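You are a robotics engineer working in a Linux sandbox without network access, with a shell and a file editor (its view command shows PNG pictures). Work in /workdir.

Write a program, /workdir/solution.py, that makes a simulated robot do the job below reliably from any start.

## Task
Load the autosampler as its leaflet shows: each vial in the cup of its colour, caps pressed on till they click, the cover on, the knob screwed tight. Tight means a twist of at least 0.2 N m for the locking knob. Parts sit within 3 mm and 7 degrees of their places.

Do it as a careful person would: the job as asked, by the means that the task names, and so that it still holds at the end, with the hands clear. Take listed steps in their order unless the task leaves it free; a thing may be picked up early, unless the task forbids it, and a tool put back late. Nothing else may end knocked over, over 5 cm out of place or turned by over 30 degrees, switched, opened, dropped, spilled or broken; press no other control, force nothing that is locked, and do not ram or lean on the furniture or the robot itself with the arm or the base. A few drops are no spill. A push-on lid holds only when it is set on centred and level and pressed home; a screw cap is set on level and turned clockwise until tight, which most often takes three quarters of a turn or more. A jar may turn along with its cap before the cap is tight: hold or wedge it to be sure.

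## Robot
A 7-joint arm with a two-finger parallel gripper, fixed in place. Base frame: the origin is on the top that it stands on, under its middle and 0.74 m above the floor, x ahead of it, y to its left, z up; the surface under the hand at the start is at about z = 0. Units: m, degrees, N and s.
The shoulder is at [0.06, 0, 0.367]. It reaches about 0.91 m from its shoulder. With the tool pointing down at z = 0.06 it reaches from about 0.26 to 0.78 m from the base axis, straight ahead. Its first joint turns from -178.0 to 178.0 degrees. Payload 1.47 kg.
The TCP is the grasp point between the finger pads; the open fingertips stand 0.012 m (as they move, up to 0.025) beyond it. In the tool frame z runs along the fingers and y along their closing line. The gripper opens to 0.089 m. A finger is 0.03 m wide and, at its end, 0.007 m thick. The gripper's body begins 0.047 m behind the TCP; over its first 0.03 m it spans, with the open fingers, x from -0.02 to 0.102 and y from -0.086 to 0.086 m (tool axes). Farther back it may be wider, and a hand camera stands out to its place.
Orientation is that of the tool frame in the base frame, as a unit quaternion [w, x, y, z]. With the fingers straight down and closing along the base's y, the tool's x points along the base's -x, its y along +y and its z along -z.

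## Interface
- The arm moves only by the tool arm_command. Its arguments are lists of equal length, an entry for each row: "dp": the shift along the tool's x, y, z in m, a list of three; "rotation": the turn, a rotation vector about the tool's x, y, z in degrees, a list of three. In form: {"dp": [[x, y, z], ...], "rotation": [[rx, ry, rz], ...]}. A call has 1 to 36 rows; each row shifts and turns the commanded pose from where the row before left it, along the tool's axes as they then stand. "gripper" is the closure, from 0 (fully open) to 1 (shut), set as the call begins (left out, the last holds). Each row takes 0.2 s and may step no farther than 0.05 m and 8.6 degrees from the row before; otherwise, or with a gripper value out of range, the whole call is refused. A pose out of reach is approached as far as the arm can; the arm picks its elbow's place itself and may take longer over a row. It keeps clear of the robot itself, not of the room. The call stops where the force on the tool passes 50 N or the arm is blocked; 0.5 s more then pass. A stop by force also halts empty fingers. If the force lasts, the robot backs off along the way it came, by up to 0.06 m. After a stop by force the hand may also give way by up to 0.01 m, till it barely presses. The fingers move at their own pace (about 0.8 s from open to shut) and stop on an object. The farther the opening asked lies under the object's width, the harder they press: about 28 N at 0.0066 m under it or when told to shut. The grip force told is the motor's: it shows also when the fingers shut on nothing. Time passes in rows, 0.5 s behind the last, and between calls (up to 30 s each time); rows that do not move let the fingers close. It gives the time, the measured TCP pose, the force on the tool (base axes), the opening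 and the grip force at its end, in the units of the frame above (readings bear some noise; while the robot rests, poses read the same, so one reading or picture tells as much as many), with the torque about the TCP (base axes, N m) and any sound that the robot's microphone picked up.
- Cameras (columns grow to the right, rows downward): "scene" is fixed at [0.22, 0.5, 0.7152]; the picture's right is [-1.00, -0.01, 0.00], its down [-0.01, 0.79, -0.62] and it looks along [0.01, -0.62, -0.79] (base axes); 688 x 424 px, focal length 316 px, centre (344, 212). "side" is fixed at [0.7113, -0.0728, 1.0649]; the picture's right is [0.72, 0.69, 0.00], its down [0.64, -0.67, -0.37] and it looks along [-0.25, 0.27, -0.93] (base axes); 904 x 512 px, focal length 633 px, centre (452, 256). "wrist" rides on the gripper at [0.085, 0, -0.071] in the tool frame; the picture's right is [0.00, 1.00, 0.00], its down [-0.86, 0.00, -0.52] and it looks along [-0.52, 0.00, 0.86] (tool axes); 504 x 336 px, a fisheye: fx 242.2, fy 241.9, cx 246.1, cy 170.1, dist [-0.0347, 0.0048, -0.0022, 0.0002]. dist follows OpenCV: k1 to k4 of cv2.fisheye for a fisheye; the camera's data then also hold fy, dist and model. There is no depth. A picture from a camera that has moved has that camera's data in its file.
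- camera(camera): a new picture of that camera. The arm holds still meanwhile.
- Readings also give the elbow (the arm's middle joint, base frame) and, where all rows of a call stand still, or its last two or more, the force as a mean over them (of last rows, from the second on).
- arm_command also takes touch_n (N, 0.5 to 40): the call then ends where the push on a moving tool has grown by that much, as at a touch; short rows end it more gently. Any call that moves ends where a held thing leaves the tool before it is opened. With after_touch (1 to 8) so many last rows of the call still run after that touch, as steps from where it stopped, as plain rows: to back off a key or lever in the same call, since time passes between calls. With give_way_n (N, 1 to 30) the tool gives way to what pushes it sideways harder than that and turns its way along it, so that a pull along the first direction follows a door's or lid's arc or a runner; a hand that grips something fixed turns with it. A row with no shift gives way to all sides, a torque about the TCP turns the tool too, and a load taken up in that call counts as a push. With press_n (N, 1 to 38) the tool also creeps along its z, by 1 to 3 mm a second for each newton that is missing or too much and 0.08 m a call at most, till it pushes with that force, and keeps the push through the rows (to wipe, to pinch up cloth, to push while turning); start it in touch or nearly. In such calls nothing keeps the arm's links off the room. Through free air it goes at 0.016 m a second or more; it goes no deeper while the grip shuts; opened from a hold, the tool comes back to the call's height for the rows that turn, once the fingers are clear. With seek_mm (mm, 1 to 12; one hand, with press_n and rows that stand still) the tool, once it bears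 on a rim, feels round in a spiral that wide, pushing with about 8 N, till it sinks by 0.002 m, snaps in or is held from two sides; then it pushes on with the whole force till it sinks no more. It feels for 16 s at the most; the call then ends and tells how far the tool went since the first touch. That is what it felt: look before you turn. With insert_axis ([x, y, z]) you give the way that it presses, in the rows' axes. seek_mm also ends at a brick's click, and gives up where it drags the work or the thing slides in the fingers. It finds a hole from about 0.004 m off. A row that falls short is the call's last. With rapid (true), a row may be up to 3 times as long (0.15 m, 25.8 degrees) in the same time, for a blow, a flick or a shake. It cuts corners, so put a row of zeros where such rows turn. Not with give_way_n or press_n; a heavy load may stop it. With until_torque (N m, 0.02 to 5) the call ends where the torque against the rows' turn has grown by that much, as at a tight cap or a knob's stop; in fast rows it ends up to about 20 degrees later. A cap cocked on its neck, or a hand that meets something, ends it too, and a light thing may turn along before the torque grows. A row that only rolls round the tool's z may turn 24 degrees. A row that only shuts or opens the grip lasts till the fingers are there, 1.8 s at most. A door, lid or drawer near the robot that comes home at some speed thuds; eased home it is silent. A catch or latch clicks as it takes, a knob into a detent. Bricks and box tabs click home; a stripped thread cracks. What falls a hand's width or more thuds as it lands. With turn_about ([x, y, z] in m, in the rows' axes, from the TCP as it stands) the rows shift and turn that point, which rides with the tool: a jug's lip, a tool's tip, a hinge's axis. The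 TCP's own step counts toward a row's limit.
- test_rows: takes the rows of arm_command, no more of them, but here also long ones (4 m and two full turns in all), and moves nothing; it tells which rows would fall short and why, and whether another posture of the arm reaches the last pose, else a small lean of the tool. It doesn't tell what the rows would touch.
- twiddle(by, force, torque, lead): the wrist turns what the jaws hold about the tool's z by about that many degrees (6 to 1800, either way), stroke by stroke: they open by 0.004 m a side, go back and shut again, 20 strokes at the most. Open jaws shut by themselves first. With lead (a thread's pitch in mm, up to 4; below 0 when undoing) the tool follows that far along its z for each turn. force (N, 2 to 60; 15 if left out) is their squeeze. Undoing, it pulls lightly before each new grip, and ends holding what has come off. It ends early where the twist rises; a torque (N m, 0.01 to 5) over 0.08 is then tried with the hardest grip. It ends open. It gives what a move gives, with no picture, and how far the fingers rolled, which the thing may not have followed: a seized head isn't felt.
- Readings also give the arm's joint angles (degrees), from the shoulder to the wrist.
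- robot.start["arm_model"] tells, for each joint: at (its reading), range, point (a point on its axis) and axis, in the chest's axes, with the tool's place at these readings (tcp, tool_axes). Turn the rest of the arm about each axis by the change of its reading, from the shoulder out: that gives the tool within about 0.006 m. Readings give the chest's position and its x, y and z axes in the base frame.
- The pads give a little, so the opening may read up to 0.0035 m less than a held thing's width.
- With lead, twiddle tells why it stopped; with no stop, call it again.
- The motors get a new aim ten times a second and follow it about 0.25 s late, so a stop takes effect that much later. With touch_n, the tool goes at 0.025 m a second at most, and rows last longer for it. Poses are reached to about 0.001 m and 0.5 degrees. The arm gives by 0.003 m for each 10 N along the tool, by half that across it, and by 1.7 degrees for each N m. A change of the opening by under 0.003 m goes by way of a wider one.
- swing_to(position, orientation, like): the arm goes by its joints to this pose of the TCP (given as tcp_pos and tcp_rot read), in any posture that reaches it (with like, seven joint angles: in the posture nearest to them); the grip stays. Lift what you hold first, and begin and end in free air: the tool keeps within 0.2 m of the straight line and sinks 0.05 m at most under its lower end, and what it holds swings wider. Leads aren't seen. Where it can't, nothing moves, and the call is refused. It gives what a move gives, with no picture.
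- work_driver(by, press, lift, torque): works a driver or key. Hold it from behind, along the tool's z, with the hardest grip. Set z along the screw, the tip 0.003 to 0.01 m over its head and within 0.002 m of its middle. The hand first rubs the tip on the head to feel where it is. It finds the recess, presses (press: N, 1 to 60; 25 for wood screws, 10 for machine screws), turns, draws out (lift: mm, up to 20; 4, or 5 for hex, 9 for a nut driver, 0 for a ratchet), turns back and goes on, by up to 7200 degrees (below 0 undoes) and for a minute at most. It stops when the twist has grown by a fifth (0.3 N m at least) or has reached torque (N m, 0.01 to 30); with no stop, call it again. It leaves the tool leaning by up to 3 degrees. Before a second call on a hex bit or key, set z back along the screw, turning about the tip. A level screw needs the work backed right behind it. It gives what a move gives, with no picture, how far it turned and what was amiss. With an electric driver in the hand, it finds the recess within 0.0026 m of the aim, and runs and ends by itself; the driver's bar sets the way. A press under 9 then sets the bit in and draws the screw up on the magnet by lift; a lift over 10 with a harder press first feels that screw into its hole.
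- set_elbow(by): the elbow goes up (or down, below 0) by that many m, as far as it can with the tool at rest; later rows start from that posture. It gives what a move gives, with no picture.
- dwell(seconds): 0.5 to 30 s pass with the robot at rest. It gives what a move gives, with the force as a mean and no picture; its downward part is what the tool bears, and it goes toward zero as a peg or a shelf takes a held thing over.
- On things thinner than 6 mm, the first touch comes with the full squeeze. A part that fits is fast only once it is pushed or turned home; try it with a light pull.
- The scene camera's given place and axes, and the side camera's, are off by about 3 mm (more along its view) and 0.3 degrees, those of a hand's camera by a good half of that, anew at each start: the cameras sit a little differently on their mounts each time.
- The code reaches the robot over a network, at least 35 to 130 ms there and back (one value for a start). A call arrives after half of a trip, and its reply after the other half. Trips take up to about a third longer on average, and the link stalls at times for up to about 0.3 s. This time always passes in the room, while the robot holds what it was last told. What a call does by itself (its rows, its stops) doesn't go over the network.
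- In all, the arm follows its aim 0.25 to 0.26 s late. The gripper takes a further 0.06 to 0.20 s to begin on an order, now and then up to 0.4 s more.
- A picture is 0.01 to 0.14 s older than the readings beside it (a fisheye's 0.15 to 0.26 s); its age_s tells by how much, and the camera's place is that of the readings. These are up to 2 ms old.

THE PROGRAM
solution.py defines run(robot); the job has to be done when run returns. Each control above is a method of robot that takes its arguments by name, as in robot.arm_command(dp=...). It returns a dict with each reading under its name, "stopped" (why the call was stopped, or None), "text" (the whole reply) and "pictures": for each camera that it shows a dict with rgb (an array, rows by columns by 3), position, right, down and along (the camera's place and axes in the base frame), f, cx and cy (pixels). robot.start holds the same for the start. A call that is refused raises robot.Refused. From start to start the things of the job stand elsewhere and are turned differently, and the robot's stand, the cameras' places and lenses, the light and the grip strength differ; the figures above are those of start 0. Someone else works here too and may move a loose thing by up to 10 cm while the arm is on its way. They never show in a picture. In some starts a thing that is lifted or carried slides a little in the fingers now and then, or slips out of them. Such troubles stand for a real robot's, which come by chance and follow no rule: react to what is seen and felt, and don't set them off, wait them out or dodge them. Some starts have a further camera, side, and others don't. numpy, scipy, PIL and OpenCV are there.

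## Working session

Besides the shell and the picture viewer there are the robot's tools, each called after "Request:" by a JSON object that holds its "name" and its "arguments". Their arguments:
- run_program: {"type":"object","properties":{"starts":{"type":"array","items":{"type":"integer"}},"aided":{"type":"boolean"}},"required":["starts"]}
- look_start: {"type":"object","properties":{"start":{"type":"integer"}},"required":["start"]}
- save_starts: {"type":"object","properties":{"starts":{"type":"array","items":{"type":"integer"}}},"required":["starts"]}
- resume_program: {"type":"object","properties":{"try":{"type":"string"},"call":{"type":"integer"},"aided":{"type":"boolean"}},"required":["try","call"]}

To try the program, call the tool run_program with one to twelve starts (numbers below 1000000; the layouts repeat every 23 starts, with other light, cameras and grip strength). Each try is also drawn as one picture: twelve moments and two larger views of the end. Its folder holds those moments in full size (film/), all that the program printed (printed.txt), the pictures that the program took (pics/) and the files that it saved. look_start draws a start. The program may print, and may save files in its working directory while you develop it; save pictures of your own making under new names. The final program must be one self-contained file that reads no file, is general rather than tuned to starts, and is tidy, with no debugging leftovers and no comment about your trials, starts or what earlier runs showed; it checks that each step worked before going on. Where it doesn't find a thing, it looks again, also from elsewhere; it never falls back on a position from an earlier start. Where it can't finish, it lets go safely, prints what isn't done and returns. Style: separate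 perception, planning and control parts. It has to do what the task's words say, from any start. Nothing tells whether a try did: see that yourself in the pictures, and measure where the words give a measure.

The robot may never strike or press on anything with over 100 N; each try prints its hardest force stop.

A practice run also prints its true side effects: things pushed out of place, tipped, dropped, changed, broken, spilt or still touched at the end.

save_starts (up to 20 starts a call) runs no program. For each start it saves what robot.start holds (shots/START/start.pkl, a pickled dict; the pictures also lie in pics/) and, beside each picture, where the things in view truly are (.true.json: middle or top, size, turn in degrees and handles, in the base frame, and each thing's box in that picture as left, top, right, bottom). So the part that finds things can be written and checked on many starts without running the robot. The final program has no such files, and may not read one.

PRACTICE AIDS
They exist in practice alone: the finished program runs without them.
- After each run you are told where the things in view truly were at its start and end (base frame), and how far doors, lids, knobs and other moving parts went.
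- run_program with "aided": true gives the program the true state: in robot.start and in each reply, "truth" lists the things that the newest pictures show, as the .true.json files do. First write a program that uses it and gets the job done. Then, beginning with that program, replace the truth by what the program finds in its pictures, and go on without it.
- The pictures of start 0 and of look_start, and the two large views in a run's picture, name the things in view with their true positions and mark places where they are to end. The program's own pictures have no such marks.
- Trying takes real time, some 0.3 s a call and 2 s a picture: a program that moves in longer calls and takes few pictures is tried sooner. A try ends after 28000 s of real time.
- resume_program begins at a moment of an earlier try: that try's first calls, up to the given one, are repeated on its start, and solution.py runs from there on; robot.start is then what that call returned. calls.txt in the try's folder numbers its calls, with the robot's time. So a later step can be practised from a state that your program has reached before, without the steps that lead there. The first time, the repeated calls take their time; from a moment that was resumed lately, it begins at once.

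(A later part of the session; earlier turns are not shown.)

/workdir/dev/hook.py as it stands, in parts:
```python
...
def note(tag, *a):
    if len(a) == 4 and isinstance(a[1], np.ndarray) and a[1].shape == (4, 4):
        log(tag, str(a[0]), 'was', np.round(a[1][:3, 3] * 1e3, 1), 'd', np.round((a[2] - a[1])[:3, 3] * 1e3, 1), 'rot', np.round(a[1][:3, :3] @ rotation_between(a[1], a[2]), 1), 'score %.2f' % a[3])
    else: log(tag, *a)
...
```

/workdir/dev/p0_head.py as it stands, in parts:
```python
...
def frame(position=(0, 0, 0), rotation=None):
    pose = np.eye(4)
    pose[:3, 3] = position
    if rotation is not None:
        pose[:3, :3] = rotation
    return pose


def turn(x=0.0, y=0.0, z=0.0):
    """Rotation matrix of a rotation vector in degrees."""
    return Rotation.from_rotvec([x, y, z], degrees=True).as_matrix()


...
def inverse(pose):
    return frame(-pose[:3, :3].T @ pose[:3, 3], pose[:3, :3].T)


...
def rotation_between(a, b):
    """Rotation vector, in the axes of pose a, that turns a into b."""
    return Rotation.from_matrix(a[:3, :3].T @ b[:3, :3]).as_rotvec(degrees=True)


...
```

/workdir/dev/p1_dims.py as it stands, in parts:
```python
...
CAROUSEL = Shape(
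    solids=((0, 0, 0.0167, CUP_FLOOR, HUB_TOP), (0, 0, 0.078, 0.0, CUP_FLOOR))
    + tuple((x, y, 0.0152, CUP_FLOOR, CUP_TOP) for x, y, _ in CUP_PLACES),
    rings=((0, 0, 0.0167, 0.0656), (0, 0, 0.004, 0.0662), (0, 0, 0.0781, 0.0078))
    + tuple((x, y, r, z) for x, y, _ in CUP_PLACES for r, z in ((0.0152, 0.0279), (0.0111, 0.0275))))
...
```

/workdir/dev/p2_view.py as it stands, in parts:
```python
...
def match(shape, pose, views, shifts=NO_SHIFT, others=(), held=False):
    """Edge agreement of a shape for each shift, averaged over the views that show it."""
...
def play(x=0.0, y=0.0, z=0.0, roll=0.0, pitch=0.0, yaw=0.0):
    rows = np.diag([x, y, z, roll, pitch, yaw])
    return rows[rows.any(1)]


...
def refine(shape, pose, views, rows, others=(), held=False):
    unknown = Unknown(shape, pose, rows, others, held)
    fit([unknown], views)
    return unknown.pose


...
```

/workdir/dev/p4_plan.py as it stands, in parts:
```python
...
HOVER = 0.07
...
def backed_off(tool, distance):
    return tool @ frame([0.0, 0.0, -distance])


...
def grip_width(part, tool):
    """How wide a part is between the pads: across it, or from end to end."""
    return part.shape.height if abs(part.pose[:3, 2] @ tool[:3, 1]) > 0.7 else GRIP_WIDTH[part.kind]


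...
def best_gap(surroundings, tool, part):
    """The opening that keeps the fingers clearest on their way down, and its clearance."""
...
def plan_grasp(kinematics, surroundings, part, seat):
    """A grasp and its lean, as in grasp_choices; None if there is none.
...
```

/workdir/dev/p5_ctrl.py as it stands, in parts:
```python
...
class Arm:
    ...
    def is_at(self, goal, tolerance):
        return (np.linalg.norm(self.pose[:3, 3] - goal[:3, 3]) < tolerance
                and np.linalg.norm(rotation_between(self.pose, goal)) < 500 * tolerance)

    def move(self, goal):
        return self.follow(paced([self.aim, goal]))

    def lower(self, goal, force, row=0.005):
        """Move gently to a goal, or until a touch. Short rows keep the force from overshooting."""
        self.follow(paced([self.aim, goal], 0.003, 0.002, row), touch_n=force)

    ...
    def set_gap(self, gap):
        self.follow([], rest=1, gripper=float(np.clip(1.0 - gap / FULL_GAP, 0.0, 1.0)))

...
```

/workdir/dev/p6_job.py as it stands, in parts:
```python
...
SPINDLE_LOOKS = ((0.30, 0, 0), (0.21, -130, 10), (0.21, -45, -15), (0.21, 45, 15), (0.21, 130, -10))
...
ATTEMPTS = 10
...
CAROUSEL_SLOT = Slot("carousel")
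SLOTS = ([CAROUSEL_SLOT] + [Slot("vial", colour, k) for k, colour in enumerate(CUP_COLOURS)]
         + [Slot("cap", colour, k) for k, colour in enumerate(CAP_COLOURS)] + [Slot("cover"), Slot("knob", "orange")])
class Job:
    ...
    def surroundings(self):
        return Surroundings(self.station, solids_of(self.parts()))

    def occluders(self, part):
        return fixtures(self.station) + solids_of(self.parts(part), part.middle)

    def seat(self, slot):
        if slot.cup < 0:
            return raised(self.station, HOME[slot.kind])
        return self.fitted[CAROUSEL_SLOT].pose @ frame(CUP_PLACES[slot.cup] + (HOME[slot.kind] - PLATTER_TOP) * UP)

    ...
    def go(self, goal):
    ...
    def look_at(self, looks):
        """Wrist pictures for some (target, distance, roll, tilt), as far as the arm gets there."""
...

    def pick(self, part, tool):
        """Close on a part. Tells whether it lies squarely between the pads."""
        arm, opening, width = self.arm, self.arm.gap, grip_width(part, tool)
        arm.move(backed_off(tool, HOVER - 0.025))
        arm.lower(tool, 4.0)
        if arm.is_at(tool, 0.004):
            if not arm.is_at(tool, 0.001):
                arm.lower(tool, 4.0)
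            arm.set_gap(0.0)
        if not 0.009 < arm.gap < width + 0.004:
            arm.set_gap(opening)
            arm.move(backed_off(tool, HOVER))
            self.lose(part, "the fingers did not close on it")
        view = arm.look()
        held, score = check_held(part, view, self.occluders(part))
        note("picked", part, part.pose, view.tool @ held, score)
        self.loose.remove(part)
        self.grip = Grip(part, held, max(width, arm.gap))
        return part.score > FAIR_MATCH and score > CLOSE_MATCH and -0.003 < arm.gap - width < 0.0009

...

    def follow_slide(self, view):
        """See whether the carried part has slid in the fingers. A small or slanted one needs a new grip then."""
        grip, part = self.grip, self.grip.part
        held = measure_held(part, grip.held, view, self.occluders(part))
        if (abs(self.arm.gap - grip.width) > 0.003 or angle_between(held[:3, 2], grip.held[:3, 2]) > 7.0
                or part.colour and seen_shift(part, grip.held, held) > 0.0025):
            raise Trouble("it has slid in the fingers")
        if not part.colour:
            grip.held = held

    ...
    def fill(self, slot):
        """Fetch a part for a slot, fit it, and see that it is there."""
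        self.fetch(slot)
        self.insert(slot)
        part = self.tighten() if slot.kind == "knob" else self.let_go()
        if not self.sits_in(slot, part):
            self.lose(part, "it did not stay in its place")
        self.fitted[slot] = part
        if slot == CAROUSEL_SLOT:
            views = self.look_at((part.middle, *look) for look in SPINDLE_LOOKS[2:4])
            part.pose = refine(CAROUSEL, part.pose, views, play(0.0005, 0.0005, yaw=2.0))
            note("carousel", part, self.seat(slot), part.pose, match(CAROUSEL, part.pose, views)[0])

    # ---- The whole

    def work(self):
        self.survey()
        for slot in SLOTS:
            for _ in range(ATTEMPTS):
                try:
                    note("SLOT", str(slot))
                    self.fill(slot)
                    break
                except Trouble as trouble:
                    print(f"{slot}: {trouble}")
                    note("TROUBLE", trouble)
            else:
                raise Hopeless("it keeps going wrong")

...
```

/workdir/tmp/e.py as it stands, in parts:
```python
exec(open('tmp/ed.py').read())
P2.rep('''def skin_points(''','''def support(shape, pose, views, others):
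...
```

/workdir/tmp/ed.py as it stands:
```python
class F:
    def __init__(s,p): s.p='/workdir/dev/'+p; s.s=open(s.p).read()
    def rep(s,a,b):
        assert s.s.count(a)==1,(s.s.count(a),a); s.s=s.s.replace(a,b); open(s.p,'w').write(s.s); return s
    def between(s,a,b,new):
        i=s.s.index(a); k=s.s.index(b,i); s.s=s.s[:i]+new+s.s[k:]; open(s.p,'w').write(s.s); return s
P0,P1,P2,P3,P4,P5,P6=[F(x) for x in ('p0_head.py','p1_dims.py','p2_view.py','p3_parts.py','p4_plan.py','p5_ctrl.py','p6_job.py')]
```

```bash
cd /workdir && cat dev/p3*.py; cat tmp/k3.py
```

```text
# =============================================================================
# Perception: finding the parts
# =============================================================================

FAINT_MATCH, FAIR_MATCH, CLOSE_MATCH, GOOD_MATCH, SURE_MATCH = 0.18, 0.30, 0.38, 0.50, 0.80


@dataclass(eq=False)
class Part:
    kind: str
    pose: np.ndarray
    score: float = 1.0
    colour: str = ""

    def __str__(self):
        return f"{self.colour} {self.kind}".strip()

    @property
    def shape(self):
        return SHAPES[self.kind]

    @property
    def label(self):
        return self.kind, self.colour

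    @property
    def middle(self):
        return apply(self.pose, self.shape.height / 2 * UP)

    @property
    def lean(self):
        """0 if it stands, 90 if it lies on its side, 180 if it is upside down. A plate counts as standing."""
        return 90.0 * round(angle_between(self.pose[:3, 2], UP) / 90.0) if self.shape.skin else 0.0

    @property
    def vivid(self):
        """Whether its colour sets it off from the bench."""
        return self.colour in HUES

    def distance_to(self, points):
        local = apply(inverse(self.pose), points)
        return np.min([solid_distance(local, solid) for solid in self.shape.solids], 0)

    def apart_from(self, others):
        return all(min(other.distance_to(self.middle), self.distance_to(other.middle)) > 0.004 for other in others)


def solids_of(parts, near=None):
    """(shape, pose) pairs of the parts, or of those that are close to a point."""
    return [(part.shape, part.pose) for part in parts if near is None or part.distance_to(near) < 0.1]


def fixtures(station):
    return [(HOUSING, station), (DRIVE, station), (STAND, np.eye(4))]


def floor_under(station, points, parts=()):
    """Height of what a thing stands on: the bench, the tray, the housing, or the cover if it is among the parts."""
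    x, y, _ = apply(inverse(station), points).T
    on_tray = (x > TRAY[0]) & (x < TRAY[1]) & (y > TRAY[2]) & (y < TRAY[3])
    floor = np.select([np.maximum(abs(x), abs(y)) < HOUSING_HALF, on_tray], [HOUSING_TOP, TRAY_FLOOR], 0.0)
    for part in parts:
        if part.kind == "cover":
            _, _, radius, _, top = COVER.solids[1]
            over = np.linalg.norm((points - part.middle)[..., :2], axis=-1) < radius
            floor = np.where(over, part.pose[2, 3] + top, floor)
    return floor


def on_floor(station, point, parts=()):
    return np.array([point[0], point[1], float(floor_under(station, point, parts))])


def resting(shape, spot, lean=0.0, yaw=0.0):
    """Pose of a shape over a spot on the floor; on its side, its top points toward yaw."""
    rise = shape.radius if lean == 90.0 else shape.height / 2
    return frame(spot + rise * UP, turn(z=yaw) @ turn(y=lean)) @ frame(-shape.height / 2 * UP)


def propped(shape, spot, slant, way, yaw):
    """Pose of a plate whose rim touches the tray toward a way, while its other side is propped up."""
    rise = TRAY_FLOOR + shape.radius * np.sin(np.radians(slant))
    return frame([spot[0], spot[1], rise], turn(*slant * heading(way + 90.0)) @ turn(z=yaw))


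def floor_play(part, reach=0.002):
    """The ways in which a part can move while it rests on the floor."""
    to_part = part.pose[:3, :3].T
    rows = [np.r_[to_part @ (reach * way), 0, 0, 0] for way in np.eye(3)[:2]]
    if part.lean == 90.0 or part.kind == "carousel":
        rows.append(np.r_[0, 0, 0, to_part @ (5.0 * UP)])
    return np.array(rows)


def nearest_views(views, point, count=5):
    showing = [view for view in views if view.sees(point[None])[0]]
    return sorted(showing, key=lambda view: view.pixel_size(point))[:count]


def skin_colour(skin, pose, views, others=()):
    """Hue, saturation and brightness of a skin; not numbers if it does not show."""
    colours = [colour for view in nearest_views(views, pose[:3, 3] + 0.01 * UP)
               for colour in sample(view.rgb, view.project(skin_points(skin, pose, view, others))) / view.white]
    return hsv([[np.median(colours, 0)]])[:, 0, 0] if colours else np.full(3, np.nan)


def colour_of(part, views, others):
    """The name of a small part's colour, or None if the kit has no such part."""
    reading = skin_colour(part.shape.skin, part.pose, views, others)
    names = {colour for kind, colour in KIT if kind == part.kind and looks(colour, reading)}
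    if names >= {"brown", "orange"}:
        return "brown" if skin_colour(VIAL_NECK, part.pose, views, others)[1] > 0.22 else "orange"
    return min(names, key=lambda name: abs(wrap(reading[0] - HUES.get(name, 0))), default=None)


def turned_to_white(carousel, views, others=()):
    """The carousel's pose turned by whole cups so that their colours agree, and how many do."""
    readings = [skin_colour(CUP_SKIN, carousel @ frame(place), views, others) for place in CUP_PLACES]
    counts = [sum(looks(colour, readings[(k + first) % 8]) for k, colour in enumerate(CUP_COLOURS))
              for first in range(8)]
    return carousel @ frame(rotation=turn(z=45.0 * np.argmax(counts))), max(counts)


class Search:
    """Looks for parts on the floor round a point, in a set of views.

    A fit is marked down for each like one among the doubted parts, which have led to trouble.
    """
    CELL = 0.004

    def __init__(self, views, station, known, middle, reach, doubted=()):
        self.views, self.station, self.known, self.doubted = views, station, list(known), doubted
        steps = spread(reach, self.CELL)
        self.points = middle * (1, 1, 0) + grid(steps, steps, [0.0])
        self.points[:, 2] = floor_under(station, self.points, known)

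    def _evidence(self, colour=""):
        """A map of how much the views hint at a small thing over each point, or at one of a colour."""
        x, y, _ = apply(inverse(self.station), self.points).T
        free = (x > BENCH[0]) & (x < BENCH[1]) & (y > BENCH[2]) & (y < BENCH[3])
        free &= (y < LEAFLET_FOOT) | (x < LEAFLET_X[0]) | (x > LEAFLET_X[1])
        free &= solid_distance(self.points, STAND.solids[0]) > 0.01
        probes, total, weights = self.points + 0.012 * UP, np.zeros(len(free)), np.zeros(len(free))
        for view in self.views:
            distance = np.linalg.norm(probes - view.eye, axis=1)
            near = np.flatnonzero(free & (distance < 0.55))
            near = near[unobstructed(view, probes[near], fixtures(self.station) + solids_of(self.known))]
            image = view.clutter * view.tint(colour) if colour else view.clutter
            total[near] += sample(image, view.project(probes[near])) / distance[near] ** 3
            weights[near] += 1.0 / distance[near] ** 3
        return (total / np.maximum(weights, 1e-9)).reshape(int(np.sqrt(len(total))), -1)

    def _spots(self, evidence, least, spacing, blur=1e-6, most=None):
        """The highest peaks of a map, beside the known parts."""
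        values, spots = cv2.GaussianBlur(evidence, (0, 0), blur / self.CELL).ravel(), []
        left = np.flatnonzero(values > least)
        left = left[np.argsort(-values[left])]
        for part in self.known:
            left = left[part.distance_to(self.points[left] + 0.02 * UP * (part.kind == "cover")) > 0.006]
        while len(left) and len(spots) != most:
            spots.append(self.points[left[0]])
            left = left[np.linalg.norm((self.points[left] - spots[-1])[:, :2], axis=1) > spacing]
        return spots

    def _others(self, spot):
        return fixtures(self.station) + solids_of(self.known, spot)

    def _try_at(self, spot, kind, colour="", lean=0.0, yaws=(0.0,), reach=0.012):
        """The best fit of a part that rests near a spot."""
        shape, views = SHAPES[kind], nearest_views(self.views, spot + 0.012 * UP)
        if not views:
            return Part(kind, frame(spot), 0.0)
        fits = (slide(shape, resting(shape, spot, lean, yaw), views, reach, self._others(spot), colour) for yaw in yaws)
        part = Part(kind, *max(fits, key=lambda found: found[1]), colour)
        found = on_floor(self.station, part.middle, self.known)
        if abs(found[2] - spot[2]) > 0.001 and reach > 0.008:
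            return self._try_at(found, kind, colour, lean, yaws, 0.008)
        return part

    def _polish(self, part):
        views, others = nearest_views(self.views, part.middle), self._others(part.middle)
        part.pose = refine(part.shape, part.pose, views, floor_play(part), others)
        part.score = float(match(part.shape, part.pose, views, others=others)[0])
        part.score *= support(part.shape, part.pose, views, others)
        if part.colour and views:
            part.score *= float(colour_share(part.shape, part.pose, views, part.colour, others=others)[0])
        if part.kind == "carousel":
            part.pose, agreeing = turned_to_white(part.pose, views, others)
            part.score *= agreeing >= 5
        part.score *= 0.8 ** sum((other.kind, other.lean) == (part.kind, part.lean) and not other.apart_from([part])
                                 for other in self.doubted)
        return part

    def _fits(self, spots, kind, **range_of_poses):
        fits = (self._try_at(spot, kind, **range_of_poses) for spot in spots)
        return [self._polish(part) for part in fits if part.score > FAINT_MATCH]

    def _propped_fits(self, spots, kind, yaws):
        """Fits of a large part that has come to rest on the drive or on a small part, or leans on one."""
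        shape, fits = SHAPES[kind], []
        slants = np.arange(12.0, 65.0 if kind == "cover" else 31.0, 6.0)
        round_drive = [apply(self.station, 0.125 * heading(way)) for way in range(0, 360, 30)]
        for spot in spots + round_drive:
            views, others = nearest_views(self.views, spot + 0.03 * UP), self._others(spot)
            ways = bearing(spot - self.station[:3, 3]) + spread(45.0, 22.5)
            poses = [frame(spot + rise * UP, turn(z=yaw)) for rise, yaw in grid((0.006, 0.018), yaws)]
            poses += [propped(shape, spot, *angles) for angles in grid(slants, ways, yaws)]
            rough = [slide(shape, pose, views, 0.04, others) for pose in poses
                     if support(shape, pose, views, others) > 0.9]
            for pose, _ in sorted(rough, key=lambda found: -found[1])[:5]:
                for _ in range(3):
                    pose = refine(shape, pose, views, play(0.005, 0.005, 0.005, 5.0, 5.0, 5.0), others)
                fits.append(self._polish(Part(kind, pose)))
        return fits

    def _large_fits(self, spots, kind, yaws, reach):
        fits = self._fits(spots, kind, yaws=yaws, reach=reach)
        if not any(part.score > GOOD_MATCH for part in fits):
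            fits += [part for part in self._propped_fits(spots[:8], kind, yaws) if part.score > GOOD_MATCH]
        return fits

    def _accept(self, fits, wanted, least):
        """Take the best fits that are wanted and leave each other room."""
        fits, likely = sorted(fits, key=lambda fitted: -fitted.score), list(self.known)
        for part in fits:
            if part.score > FAIR_MATCH and part.apart_from(likely):
                likely.append(part)
        for part in fits:
            if part.score > (FAINT_MATCH if part.vivid else least) and part.apart_from(self.known):
                if part.shape.skin:
                    others = solids_of([other for other in likely if part.apart_from([other])], part.middle)
                    part.colour = colour_of(part, self.views, fixtures(self.station) + others)
                if part.label in wanted:
                    wanted.remove(part.label)
                    self.known.append(part)

    def find(self, labels, least, sure=SURE_MATCH):
        """The parts with these (kind, colour) labels that show.

        First come the large parts and the small ones that surely stand; the rest are sought by colour, also lying.
        """
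        wanted, before, evidence = list(labels), len(self.known), self._evidence()
        if ("carousel", "") in wanted:
            spots = self._spots(evidence, 0.1, 0.04, blur=0.03, most=4)
            self._accept(self._large_fits(spots, "carousel", np.arange(0.0, 45.0, 7.5), 0.03), wanted, least)
        if ("cover", "") in wanted:
            spots = self._spots(evidence, 0.2, 0.016)
            self._accept(self._large_fits(spots, "cover", [bearing(self.station[:3, 0])], 0.012), wanted, least)
        spots = self._spots(evidence, 0.32, 0.016)
        self._accept([part for kind in {kind for kind, colour in wanted if colour} for part in self._fits(spots, kind)],
                     wanted, sure)
        fits = []
        for kind, colour in {label for label in wanted if label[1]}:
            spots = self._spots(self._evidence(colour), 0.04, 0.025, blur=SHAPES[kind].height / 4, most=16)
            for lean in (0.0, 90.0, 180.0) if kind == "cap" else (0.0, 90.0):
                yaws = np.arange(0.0, 360.0, 20.0) if lean == 90.0 else [0.0]
                fits += self._fits(spots, kind, colour=colour, reach=0.02, lean=lean, yaws=yaws)
        self._accept(fits, wanted, least)
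        return self.known[before:]


def locate_station(rough, views):
    """The station's pose from wrist views round the spindle, which also tell how the camera sits."""
    turned = (rough @ frame(rotation=turn(z=yaw)) for yaw in spread(3.0, 1.5))
    station = max((slide(STATION, pose, views[:1], 0.016) for pose in turned), key=lambda found: found[1])[0]
    station = refine(STATION, station, views[:1], play(0.003, 0.003, yaw=1.5))
    drive = Unknown(DRIVE, station, play(0.003, 0.003, yaw=0.3))
    fit([drive], views, MOUNT_PLAY, reaches=(4.0, 3.0, 3.0, 2.0, 1.5, 1.2, 1.2))
    return drive.pose, float(match(DRIVE, drive.pose, views)[0])


def calibrate(station, parts, views):
    """Refine the station, the parts and the camera's mount together; gives the station."""
    firm = [part for part in parts if part.kind != "vial" and part.score > 0.4]
    unknowns = [Unknown(DRIVE, station, play(0.002, 0.002, yaw=0.3))]
    unknowns += [Unknown(part.shape, part.pose, floor_play(part), fixtures(station)) for part in firm]
    fit(unknowns, views, MOUNT_PLAY, reaches=(2.0, 1.5, 1.2))
    for part, unknown in zip(firm, unknowns[1:]):
        part.pose = unknown.pose
    return unknowns[0].pose


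def refit(part, pose, views, others, reach):
    """The part, fitted near a pose at the same height."""
    seen = replace(part, pose=slide(part.shape, pose, views, reach, others)[0])
    seen.pose = refine(part.shape, seen.pose, views, floor_play(seen), others)
    seen.score = float(match(part.shape, seen.pose, views, others=others)[0])
    return seen


def centre_mark(part, view):
    """How clearly a ring shows in the middle of the end that faces the camera."""
    z = part.shape.height * (apply(inverse(part.pose), view.eye)[2] > 0)
    return float(match(Shape((), ((0, 0, CENTRE_MARK, z),)), part.pose, [view])[0])


def right_way_round(part, view, others):
    """The part as it was fitted, or end over end if the view tells so."""
    other = replace(part, pose=part.pose @ frame(part.shape.height * UP, turn(x=180.0)))
    if part.kind == "vial":
        other = refit(other, other.pose, [view], others, 0.004)
        return other if part.lean == 90.0 and other.score > part.score + 0.05 else part
    facing = unit(view.eye - part.middle) @ part.pose[:3, 2]
    top_shows = (centre_mark(part, view) > 0.65) == (part.kind == "cap")
    return other if abs(facing) > (0.35 if part.vivid else 0.6) and top_shows != (facing > 0) else part


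def confirm(part, view, others, reach=0.005):
    """The part, fitted anew, if the view shows it near where it was; else None."""
    seen = refit(part, part.pose, [view], others, reach)
    if not part.colour:
        return seen if seen.score > FAIR_MATCH else None
    seen = right_way_round(seen, view, others)
    side_shows = 25.0 < angle_between(view.eye - seen.middle, seen.pose[:3, 2]) < 155.0
    colour = colour_of(seen, [view], others) if side_shows or part.kind != "vial" else None
    return seen if seen.score > CLOSE_MATCH and colour in (None, part.colour) else None


def by_colour_alone(part, view, others):
    """A part that is propped at a slant matches no outline. Gives it, with no score, if its colour shows there."""
    share = colour_share(part.shape, part.pose, [view], part.colour, others=others)[0] if part.vivid else 0.0
    return replace(part, score=0.0) if share > 0.5 else None


def check_held(part, view, others):
    """The pose in the tool frame of a part that the fingers have just closed on, and its match.

    The pads centre it. A small part is better placed by the earlier look from above, unless it has moved.
    """
    held = inverse(view.tool) @ part.pose
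    held[1, 3] -= apply(inverse(view.tool), part.middle)[1]
    pose = refine(part.shape, view.tool @ held, [view], floor_play(part, 0.001), others, True)
    score = float(match(part.shape, pose, [view], others=others, held=True)[0])
    if not part.colour or part.lean == 90.0:
        return inverse(view.tool) @ pose, score
    if level_distance(pose[:3, 3], (view.tool @ held)[:3, 3]) > 0.002:
        held = inverse(view.tool) @ pose
    return held @ frame(rotation=turn(z=bearing(held[1, :3]) - 90.0)), score


def measure_held(part, held, view, others):
    """The pose in the tool frame of a held part: as before, unless the view tells that it has slid."""
    tool = view.tool
    farthest = 0.028 if part.kind == "carousel" else 0.012
    shifts = grid(spread(0.006, 0.0006), [0.0], np.arange(-0.012, farthest, 0.0006))
    doubt = 4.0 * np.linalg.norm(shifts, axis=1)
    best = (-np.inf, held)
    for pitch in spread(24.0, 4.0):
        turned = frame(rotation=turn(y=pitch)) @ held
        scores = match(part.shape, tool @ turned, [view], shifts @ tool[:3, :3].T, others, True)
        scores -= doubt + 0.003 * abs(pitch)
        if scores.max() > best[0]:
            best = (scores.max(), shifted(turned, shifts[scores.argmax()]))
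    to_part = best[1][:3, :3].T
    rows = [np.r_[to_part @ shift, 0, 0, 0] for shift in np.diag([0.001, 0.0003, 0.001])]
    rows.append(np.r_[0, 0, 0, to_part @ (0.0, 1.5, 0.0)])
    if part.kind == "carousel":
        rows.append(np.r_[0, 0, 0, 2.0 * UP])
    pose = refine(part.shape, tool @ best[1], [view], np.array(rows), others, True)
    now, before = (match(part.shape, own, [view], others=others, held=True)[0] for own in (pose, tool @ held))
    note("held", part, held, inverse(tool) @ pose, now)
    note("  before", round(before, 2))
    return inverse(tool) @ pose if now > before + 0.15 else held


def seen_shift(part, before, after):
    """How far a held part's middle has gone across the line of sight; along it, one picture tells little."""
    start, end = (apply(held, part.shape.height / 2 * UP) for held in (before, after))
    return float(np.linalg.norm(np.cross(end - start, unit(start - CAMERA_MOUNT[:3, 3]))))


exec(open('/workdir/dev/devutil.py').read())
import re
T=dict(zip(range(303,315),(0,0,2,2,2,1,0,0,1,0,0,2)))
for d in sorted(glob.glob('runs/033_*')):
    s=int(d.split('start')[1]); S=true_station(s); L=open(d+'/log.txt').read()
    S[:2,3]=np.array(re.search(r'^carousel carousel was \[([^\]]*)\]',L,re.M).group(1).split(),float)[:2]/1e3
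    ys=[]
    seats=re.findall(r'^SLOT \w+ (\w+) at cup (\d)|^seated .*? was \[([^\]]*)\]',L,re.M); cup=None
    for kind,k,p in seats:
        if k: cup=int(k)-1
        elif cup is not None:
            p=apply(inverse(S),np.array(p.split(),float)/1e3)
            if np.hypot(*p[:2])>0.03: ys.append(wrap(bearing(p)-bearing(CUP_PLACES[cup])))
    print(s,'true',T[s],' yaw:',np.round(ys,1))
```

```bash
cd /workdir && ls runs | tail -30; ls runs/033_start306 | head -20; grep -n "SLOT" runs/033_start306/log.txt; tail -60 runs/033_start306/log.txt | cut -c1-220
```

```text
030_start103
030_start105
030_start107
030_start200
030_start47
031_start1
031_start2
031_start4
032_start300
032_start301
032_start302
033_start303
033_start304
033_start305
033_start306
033_start307
033_start308
033_start309
033_start310
033_start311
033_start312
033_start313
033_start314
034_start311
035_start311
036_start311
037_start311
038_start311
039_start311
040_start304
calls.txt
film
film.png
log.txt
pics
printed.txt
solution.py
views.jsonl
36:SLOT carousel
63:SLOT white vial at cup 1
85:SLOT brown vial at cup 2
107:SLOT yellow vial at cup 3
127:SLOT green vial at cup 4
148:SLOT purple vial at cup 5
168:SLOT orange vial at cup 6
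189:SLOT teal vial at cup 7
209:SLOT brown vial at cup 8
230:SLOT white cap at cup 1
252:SLOT red cap at cup 2
287:SLOT blue cap at cup 3
309:SLOT blue cap at cup 4
331:SLOT blue cap at cup 5
351:SLOT blue cap at cup 6
371:SLOT blue cap at cup 7
392:SLOT red cap at cup 8
412:SLOT cover
433:SLOT orange knob
  #305 638.7 arm_c n1 {'gripper': 0.354} -> [ 542.2 -181.5  172.8] r-8 t0.1 F [ 0.   0.2 -0.2] g57.2/0 q3=-21 
  #306 643.5 arm_c n21  -> [ 305.4 -251.6  107.6] r24 t-0.1 F [-0.1 -0.4 -0.1] g57.2/0 q3=-30 
  #307 picture 89 rerr [ 1.  -0.2  0.1] pose-aim [-0.1 -0.3  0. ]
hover cover was [ 306.  -250.3    6. ] d [-0.7  0.1  0. ] rot [0. 0. 0.] score 0.92
  #308 645.5 arm_c n7  -> [ 305.2 -249.8   82.4] r23 t-0.2 F [-0.2  0.2 -0.1] g57.2/0 q3=-25 
  #309 648.7 arm_c n13 {'touch_n': 4.0} -> [ 305.8 -249.4   36.7] r23 t-0.2 F [ 0.2 -0.   0.1] g57.2/0 q3=-11 
  #310 649.8 arm_c n3 {'touch_n': 4.0} -> [ 305.1 -250.3   36.8] r23 t0.2 F [ 0.1 -0.3  0.2] g57.2/0 q3=-10 
  #311 651.5 arm_c n1 {'gripper': 1.0} -> [ 305.  -250.1   36.8] r23 t0.2 F [-0.   0.2  0.4] g39.0/28 q3=-10 
  #312 picture 90 rerr [ 1.1 -0.4 -0.2] pose-aim [-0.1 -0.  -0.4]
picked cover was [ 305.4 -250.2    6. ] d [-0.2 -0.5 -0. ] rot [-0. -0. -0.] score 0.73
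  #313 657.4 arm_c n26  -> [ 500.  -225.3  181.2] r5 t0.3 F [ 0.2 -0.1 -1.1] g39.0/28 q3=-25 
  #314 picture 91 rerr [ 1.  -0.2  0.2] pose-aim [-0.3  0.1  0.1]
held cover was [ 0.1  0.5 30.5] d [-0.1 -0.   0.3] rot [-0.  -0.5 -0. ] score 0.66
  before 0.64
  #315 658.8 arm_c n3  -> [ 499.9 -224.9  179.2] r4 t0.3 F [-0.4 -0.1 -1.2] g39.0/27 q3=-25 
  #316 662.6 arm_c n17 {'touch_n': 3.0} -> [ 500.6 -224.3  144.6] r5 t0.3 F [-0.5 -0.9 -0.2] g39.0/28 q3=-23 {'stopped in row 16': "the force on the tool changed by as much as was asked; the commanded pose now lies on th
  #317 663.7 arm_c n1 {'gripper': 0.433} -> [ 500.6 -224.2  144.6] r5 t0.3 F [-0.  -0.2 -0.1] g50.2/0 q3=-23 
  #318 666.1 arm_c n9  -> [ 500.2 -224.   189.6] r5 t0.3 F [-0.  -0.4 -0.2] g50.2/0 q3=-25 
  #319 picture 92 rerr [ 1.2 -0.3  0. ] pose-aim [ 0.   0.  -0.2]
seated cover was [ 500.8 -225.1  114. ] d [0.5 0.1 0. ] rot [0. 0. 0.] score 0.87
SLOT orange knob
  #320 667.3 arm_c n1 {'gripper': 0.479} -> [ 500.4 -224.2  189.3] r5 t0.3 F [-0.1 -0.1  0.1] g46.6/0 q3=-25 
  #321 672.7 arm_c n24  -> [  74.6 -193.    99.9] r3 t-15.2 F [ 0.2 -0.   0. ] g46.6/0 q3=-53 
  #322 picture 93 rerr [ 1.1 -0.3 -0.1] pose-aim [-0.4  0.1 -0.1]
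hover orange knob was [  74.2 -178.3    0. ] d [-0.3  0.3  0. ] rot [0. 0. 0.] score 0.91
  #323 674.7 arm_c n7  -> [  76.2 -186.9   75.1] r3 t-14.8 F [-0.3 -0.  -0.1] g46.6/0 q3=-56 
  #324 677.9 arm_c n13 {'touch_n': 4.0} -> [  75.1 -175.8   32.7] r3 t-14.8 F [-0.1  0.  -0.2] g46.6/0 q3=-25 
  #325 679.0 arm_c n3 {'touch_n': 4.0} -> [  73.2 -175.5   32. ] r3 t-14.8 F [-0.1 -0.2  0.4] g46.6/0 q3=-24 
  #326 680.2 arm_c n1 {'gripper': 1.0} -> [  73.4 -175.6   31.8] r3 t-15.3 F [-0.1  0.1 -0.1] g29.4/28 q3=-25 
  #327 picture 94 rerr [ 1.  -0.4  0.1] pose-aim [-0.1 -0.4 -0.1]
picked orange knob was [  73.8 -178.     0. ] d [-0.3 -0.  -0. ] rot [ 0.  -0.  97.5] score 0.65
  #328 687.1 arm_c n30  -> [ 297.8 -264.1   63.1] r3 t-15.1 F [ 0.  -0.2 -0.4] g29.4/28 q3=-36 
  #329 690.8 arm_c n17 {'touch_n': 2.0} -> [ 299.6 -263.7   37.7] r3 t-15.1 F [ 0.2 -0.7  1.2] g29.4/27 q3=-32 {'stopped in row 16': "the force on the tool changed by as much as was asked; the commanded pose now lies on 
  #330 692.2 arm_c n1 {'gripper': 0.557} -> [ 299.6 -263.7   37.7] r3 t-15.1 F [-0.1  0.1  0. ] g39.0/0 q3=-32 
  #331 694.6 arm_c n9  -> [ 298.5 -263.8   83.1] r3 t-15.1 F [ 0.4 -0.1  0. ] g39.0/0 q3=-38 
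  #332 695.8 arm_c n1 {'gripper': 0.479} -> [ 298.5 -263.8   83. ] r3 t-15.1 F [-0.2  0.  -0. ] g45.9/0 q3=-38 
  #333 699.8 arm_c n17  -> [ 301.7 -265.7  103.7] r3 t-0.0 F [ 0.2 -0.2 -0.1] g45.9/0 q3=-40 
  #334 picture 95 rerr [ 1.  -0.6 -0. ] pose-aim [ 0.1 -0.3 -0.4]
hover orange knob was [ 301.3 -265.4    6. ] d [-0.2 -0.2  0. ] rot [0. 0. 0.] score 0.88
  #335 701.9 arm_c n7  -> [ 301.  -265.8   80.1] r3 t-0.0 F [ 0.5  0.1 -0. ] g45.9/0 q3=-32 
  #336 705.0 arm_c n13 {'touch_n': 4.0} -> [ 300.9 -265.7   34.5] r3 t-0.0 F [ 0.2 -0.2 -0.4] g45.9/0 q3=-18 
  #337 706.2 arm_c n1 {'gripper': 1.0} -> [ 300.8 -265.7   34.4] r3 t-0.0 F [-0.2  0.  -0. ] g29.6/28 q3=-18 
  #338 picture 96 rerr [ 1.1 -0.1 -0. ] pose-aim [-0.1  0.5 -0.2]
picked orange knob was [ 301.1 -265.5    6. ] d [ 0.1  0.1 -0. ] rot [0.  0.  0.1] score 0.59
  #339 712.4 arm_c n26  -> [ 501.6 -225.1  180.6] r-3 t0.0 F [0.  0.2 0.1] g29.6/28 q3=-38 
  #340 picture 97 rerr [ 1.  -0.4  0.1] pose-aim [ 0.1 -0.3  0.1]
held orange knob was [ 0.4  0.  28.4] d [ 0.9  0.  -0.8] rot [0.  3.6 0. ] score 0.57
  before 0.54
  #341 713.9 arm_c n4  -> [ 500.3 -224.9  176.8] r-3 t0.0 F [ 0.  -0.2 -0. ] g29.6/28 q3=-37 
  #342 715.5 arm_c n10 {'touch_n': 3.0} -> [ 500.3 -225.   167.9] r-3 t-0.1 F [0.  0.2 1.4] g29.6/28 q3=-37 {'stopped in row 5': "the force on the tool changed by as much as was asked; the commanded pose now lies on the 
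  #343 716.7 arm_c n3  -> [ 500.2 -225.   167.9] r-3 t-0.1 F [0.1 0.5 0.2] g29.6/28 q3=-37 
  #344 778.8 twidd n0 {'by': 1800, 'torque': 0.3, 'lead': 1.25} -> [ 501.2 -225.5  164.2] r167 t-0.4 F [-0.2 -0.  -0. ] g44.8/0 q3=-52 {'fingers rolled': 1090.0, 'strokes': 7}
  #345 780.0 arm_c n3  -> [ 501.2 -225.5  164.2] r167 t-0.4 F [-0.2 -0.   0.2] g44.8/0 q3=-52 
  #346 841.1 twidd n0 {'by': 1800, 'torque': 0.3, 'lead': 1.25} -> [ 501.1 -225.5  161.3] r167 t-0.3 F [0.  0.2 0.1] g44.6/0 q3=-47 {'fingers rolled': 900.0, 'strokes': 6}
  #347 842.3 arm_c n3  -> [ 501.2 -225.5  164.5] r167 t-0.3 F [-0.3  0.2  0.3] g44.6/0 q3=-47 
  #348 875.0 twidd n0 {'by': 1800, 'torque': 0.3, 'lead': 1.25} -> [ 500.8 -225.   164. ] r-29 t1.0 F [-0.1 -0.2 -0.1] g44.6/0 q3=-18 {'fingers rolled': 183.0, 'strokes': 4, 'stopped': 'the twist at the wrist rose to the
  #349 877.6 arm_c n10  -> [ 501.1 -224.4  213.4] r-29 t1.0 F [-0.2  0.  -0.4] g44.6/0 q3=-20 
  #350 picture 98 rerr [ 1.1 -0.4 -0. ] pose-aim [ 0.2  0.2 -0.3]
seated orange knob was [ 500.8 -225.1  132. ] d [-0.1 -0.5  0. ] rot [0. 0. 0.] score 0.84
  #351 880.0 arm_c n9  -> [ 500.4 -224.5  254. ] r-29 t1.0 F [-0.1  0.   0. ] g44.6/0 q3=-20 
```

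```bash
cd /workdir && cp -r dev old/dev_041 && cat > tmp/u1.py <<'EOF'
exec(open('tmp/ed.py').read())
P6.rep('''    def follow_slide(self, view):''','''    def measure_carousel(self):
        """See from two sides how the carousel and its load stand. Gives the angle from there to its seat."""
        carousel = self.fitted[CAROUSEL_SLOT]
        views = self.look_at((carousel.middle, *look) for look in SPINDLE_LOOKS[2:4])
        carousel.pose = refine(CAROUSEL, carousel.pose, views, play(0.0005, 0.0005, yaw=2.0), self.occluders(carousel))
        note("carousel", carousel, self.seat(CAROUSEL_SLOT), carousel.pose, match(CAROUSEL, carousel.pose, views, others=self.occluders(carousel))[0])
        for slot, part in self.fitted.items():
            if slot.cup >= 0:
                part.pose = self.seat(slot)
        return rotation_between(carousel.pose, self.seat(CAROUSEL_SLOT))[2]

    def centre_carousel(self):
        """Loading turns the carousel within its play on the pin; turn it back by its hub."""
        arm, carousel = self.arm, self.fitted[CAROUSEL_SLOT]
        for _ in range(2):
            angle = self.measure_carousel()
            plan = abs(angle) > 1.0 and plan_grasp(arm.kinematics, self.surroundings(), carousel, carousel.pose)
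            if not plan:
                return
            tool, opening = plan[0], best_gap(self.surroundings(), plan[0], carousel)[0]
            arm.set_gap(opening)
            self.go(backed_off(tool, HOVER))
            if self.reach_down(tool):
                arm.set_gap(0.0)
                arm.move(carousel.pose @ frame(rotation=turn(z=angle)) @ inverse(carousel.pose) @ arm.aim)
                arm.set_gap(opening)
            arm.move(backed_off(arm.aim, HOVER))

    def follow_slide(self, view):''')
P6.between('''    def pick(self, part, tool):''','''        if not 0.009 < arm.gap''','''    def reach_down(self, tool):
        """Go gently from over a grasp into it. Tells whether the way was free."""
        arm = self.arm
        arm.move(backed_off(tool, HOVER - 0.025))
        arm.lower(tool, 4.0)
        if not arm.is_at(tool, 0.004):
            return False
        if not arm.is_at(tool, 0.001):
            arm.lower(tool, 4.0)
        return True

    def pick(self, part, tool):
        """Close on a part. Tells whether it lies squarely between the pads."""
        arm, opening, width = self.arm, self.arm.gap, grip_width(part, tool)
        if self.reach_down(tool):
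            arm.set_gap(0.0)
''')
P6.between('''        if slot == CAROUSEL_SLOT:
            views = self.look_at((part.middle''','''    # ---- The whole''','''        if slot == CAROUSEL_SLOT:
            self.measure_carousel()

''')
P6.rep('''        for slot in SLOTS:
            for _ in range(ATTEMPTS):
''','''        for slot in SLOTS:
            if slot.kind == "cover":
                with contextlib.suppress(Trouble):
                    self.centre_carousel()
            for _ in range(ATTEMPTS):
''')
EOF
python3 tmp/u1.py && cat tmp/i4.py && sed -n 388,416p runs/033_start306/log.txt | cut -c1-200; sed -n 295,310p runs/033_start306/calls.txt; cat dev/e13.py
```

```text
exec(open('/workdir/dev/devutil.py').read())
class Rb: pass
def job_from_run(d,n0=1,n1=6,n2=16):
    V=load_run(d); rb=Rb(); rb.start=pickle.load(open('shots/4/start.pkl','rb'))
    j=Job.__new__(Job); j.arm=Arm(rb); j.fitted={}; j.grip=None; j.lost_near=None; j.doubted=[]
    st=rough_station([View(loadpic(x),0.089 if 'wrist' in x else None) for x in sorted(glob.glob(d+'/pics/000_*.png'))] or V[:6])
    j.station,_=locate_station(st,V[n0:n1]); V=load_run(d)
    for v in V[:n2]: v.pose=v.given@np.array(json.loads(open(d+'/views.jsonl').readlines()[n2+1])['mount'])
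    j.loose=Search(V[n0:n2],j.station,[],j.station[:3,3],0.8).find(KIT,FAIR_MATCH,GOOD_MATCH)
    return j,V
def advance(j,n):
    for slot in SLOTS[:n]:
        part=min((p for p in j.loose if p.label==slot.label),key=lambda p:level_distance(p.middle,j.station[:3,3])); j.loose.remove(part); part.pose=j.seat(slot); j.fitted[slot]=part
if __name__=='__main__':
  ims=[]
  for run,n,label,pics in (('109',18,('knob','orange'),(124,125)),('104',10,('cap','red'),(74,75)),('108',14,('cap','blue'),(78,79))):
    j,V=job_from_run('runs/025_start'+run); advance(j,n)
    part=min((p for p in j.loose if p.label==label),key=lambda p:level_distance(p.middle,j.station[:3,3])); j.loose.remove(part)
    views=[V[k-1] for k in pics]; near=views[0].on_plane(np.array([252.,90.]),0.006)
    t=time.time(); found=j.search(views,j.parts(),on_floor(j.station,near),0.2,GOOD_MATCH)
    print(run,'%.0fs'%(time.time()-t),[(str(p),round(p.score,2),p.lean,p.middle,apply(inverse(j.station),p.middle)) for p in found]); j.loose+=found
    for p in found:
        plan=plan_grasp(j.arm.kinematics,j.surroundings(),p,None)
        print('  plan',plan and (round(roll_of(plan[0])),round(tilt_of(plan[0])),plan[1],best_gap(j.surroundings(),plan[0],p),grip_width(p,plan[0])))
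    c=found[0].middle if found else near
    ims.append(np.vstack([draw(v,[(p.shape,p.pose) for p in found],4,(c,170)) for v in views]))
  cv2.imwrite('tmp/m1.png',np.hstack(ims))
  #288 605.0 arm_c n1 {'gripper': 0.62} -> [ 560.6 -223.6  127.4] r3 t0.2 F [ 0.1  0.  -0.2] g33.6/0 q3=-8 
  #289 607.4 arm_c n9  -> [ 560.2 -222.8  172.2] r3 t0.3 F [-0.2  0.  -0.2] g33.6/0 q3=-8 
  #290 picture 84 rerr [ 0.8 -0.   0.1] pose-aim [-0.1  0.5 -0. ]
seated blue cap was [ 560.6 -222.9  100. ] d [ 0.2 -0.6  0. ] rot [0. 0. 0.] score 0.80
SLOT red cap at cup 8
  #291 608.5 arm_c n1 {'gripper': 0.545} -> [ 560.1 -222.4  172. ] r3 t0.2 F [-0.1  0.3  0.2] g40.8/0 q3=-8 
  #292 614.6 arm_c n27  -> [  99.  -249.7   98.6] r-1 t-0.4 F [ 0.1  0.  -0.1] g40.8/0 q3=-38 
  #293 picture 85 rerr [ 0.9 -0.6 -0.1] pose-aim [-0.1 -0.3  0.2]
hover red cap was [  99.8 -251.2    0. ] d [-0.1  0.2  0. ] rot [0. 0. 0.] score 0.92
  #294 616.6 arm_c n7  -> [  99.4 -252.2   72.1] r-1 t0.0 F [ 0.   0.1 -0.2] g40.8/0 q3=-26 
  #295 619.8 arm_c n13 {'touch_n': 4.0} -> [  99.2 -251.2   26.8] r-1 t0.0 F [ 0.1 -0.1  0. ] g40.8/0 q3=18 
  #296 621.1 arm_c n1 {'gripper': 1.0} -> [  99.3 -251.2   26.7] r-2 t0.0 F [0.  0.4 0. ] g23.0/27 q3=18 
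  #297 picture 86 rerr [ 0.8 -0.3 -0.1] pose-aim [-0.2  0.3 -0.2]
picked red cap was [  99.6 -251.     0. ] d [-0.4 -0.1 -0. ] rot [-0.   0.  97.1] score 0.68
  #298 629.4 arm_c n36  -> [ 541.3 -181.9  142.1] r-7 t0.1 F [-0.4 -0.1  0.1] g23.0/28 q3=-20 
  #299 picture 87 rerr [ 1.2 -0.5  0.2] pose-aim [ 0.4 -0.4  0.2]
held red cap was [ 0.1  0.  26.7] d [-0.6  0.3  0.1] rot [-0.  -0.8  0. ] score 0.71
  before 0.68
  #300 630.7 arm_c n3  -> [ 541.8 -182.3  139.2] r-7 t0.1 F [0.1 0.2 0.4] g23.0/28 q3=-20 
  #301 634.2 arm_c n18 {'touch_n': 3.0} -> [ 542.2 -181.9  126.9] r-7 t0.1 F [-0.5 -0.1 -0.6] g23.0/28 q3=-19 {'heard': 'snap', 'stopped in row 15': "the force on the tool changed by as much as was as
  #302 635.2 arm_c n1 {'gripper': 0.624} -> [ 542.2 -182.   128.1] r-7 t0.1 F [ 0.  -0.2 -0.2] g33.6/0 q3=-19 
  #303 637.5 arm_c n9  -> [ 542.4 -181.9  172.9] r-7 t0.1 F [-0.1  0.1  0.4] g33.6/0 q3=-21 
  #304 picture 88 rerr [ 1.  -0.1  0.2] pose-aim [0.  0.4 0.3]
seated red cap was [ 541.9 -181.8  100. ] d [ 0.1 -0.4  0. ] rot [0. 0. 0.] score 0.77
SLOT cover
  #305 638.7 arm_c n1 {'gripper': 0.354} -> [ 542.2 -181.5  172.8] r-8 t0.1 F [ 0.   0.2 -0.2] g57.2/0 q3=-21 
  #306 643.5 arm_c n21  -> [ 305.4 -251.6  107.6] r24 t-0.1 F [-0.1 -0.4 -0.1] g57.2/0 q3=-30 
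  #307 picture 89 rerr [ 1.  -0.2  0.1] pose-aim [-0.1 -0.3  0. ]
hover cover was [ 306.  -250.3    6. ] d [-0.7  0.1  0. ] rot [0. 0. 0.] score 0.92
295 619.8 s arm_command
296 621.1 s arm_command
297 621.2 s camera
298 629.4 s arm_command
299 629.4 s camera
300 630.7 s arm_command
301 634.2 s arm_command
302 635.2 s arm_command
303 637.5 s arm_command
304 637.6 s camera
305 638.7 s arm_command
306 643.5 s arm_command
307 643.6 s camera
308 645.5 s arm_command
309 648.7 s arm_command
310 649.8 s arm_command

# ---- experiment: where do caps end that are dropped over the carousel
_rng = np.random.default_rng()
class Dropped(Exception): pass
_go = Job.go
def _go_dropping(self, goal):
    part = self.grip and self.grip.part
    if part and part.kind == "cap" and goal[2, 3] > 0.12 and level_distance(goal[:3, 3], self.station[:3, 3]) < 0.1:
        path = self.route(goal) or []
        ks = [k for k, t in enumerate(path) if k > 4 and level_distance(t[:3, 3], self.station[:3, 3]) < 0.085]
        log("share of rows over the carousel", len(ks), len(path))
        k = _rng.choice(ks)
        self.arm.follow(path[:k + 1])
        log("INJECT DROP", part, np.round(apply(inverse(self.station), self.arm.pose[:3, 3]) * 1e3), "goal", np.round(apply(inverse(self.station), goal[:3, 3]) * 1e3))
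        near = on_floor(self.station, self.arm.pose[:3, 3])
        self.arm.set_gap(GRIP_WIDTH[part.kind] + 0.01); self.arm.move(raised(self.arm.aim, 0.03)); self.arm.set_gap(0.0)
        self.grip = None
        self.look_at([(near, 0.26, roll, tilt) for roll, tilt in NEAR_LOOKS + ((0.0, 20.0),)])
        raise Dropped
    _go(self, goal)
Job.go = _go_dropping
def _work(self):
    self.survey()
    for slot in SLOTS[:17]:
        for _ in range(3):
            try:
                note("SLOT", str(slot)); self.fill(slot); break
            except Trouble as t: note("TROUBLE", t)
            except Dropped: break
Job.work = _work
```

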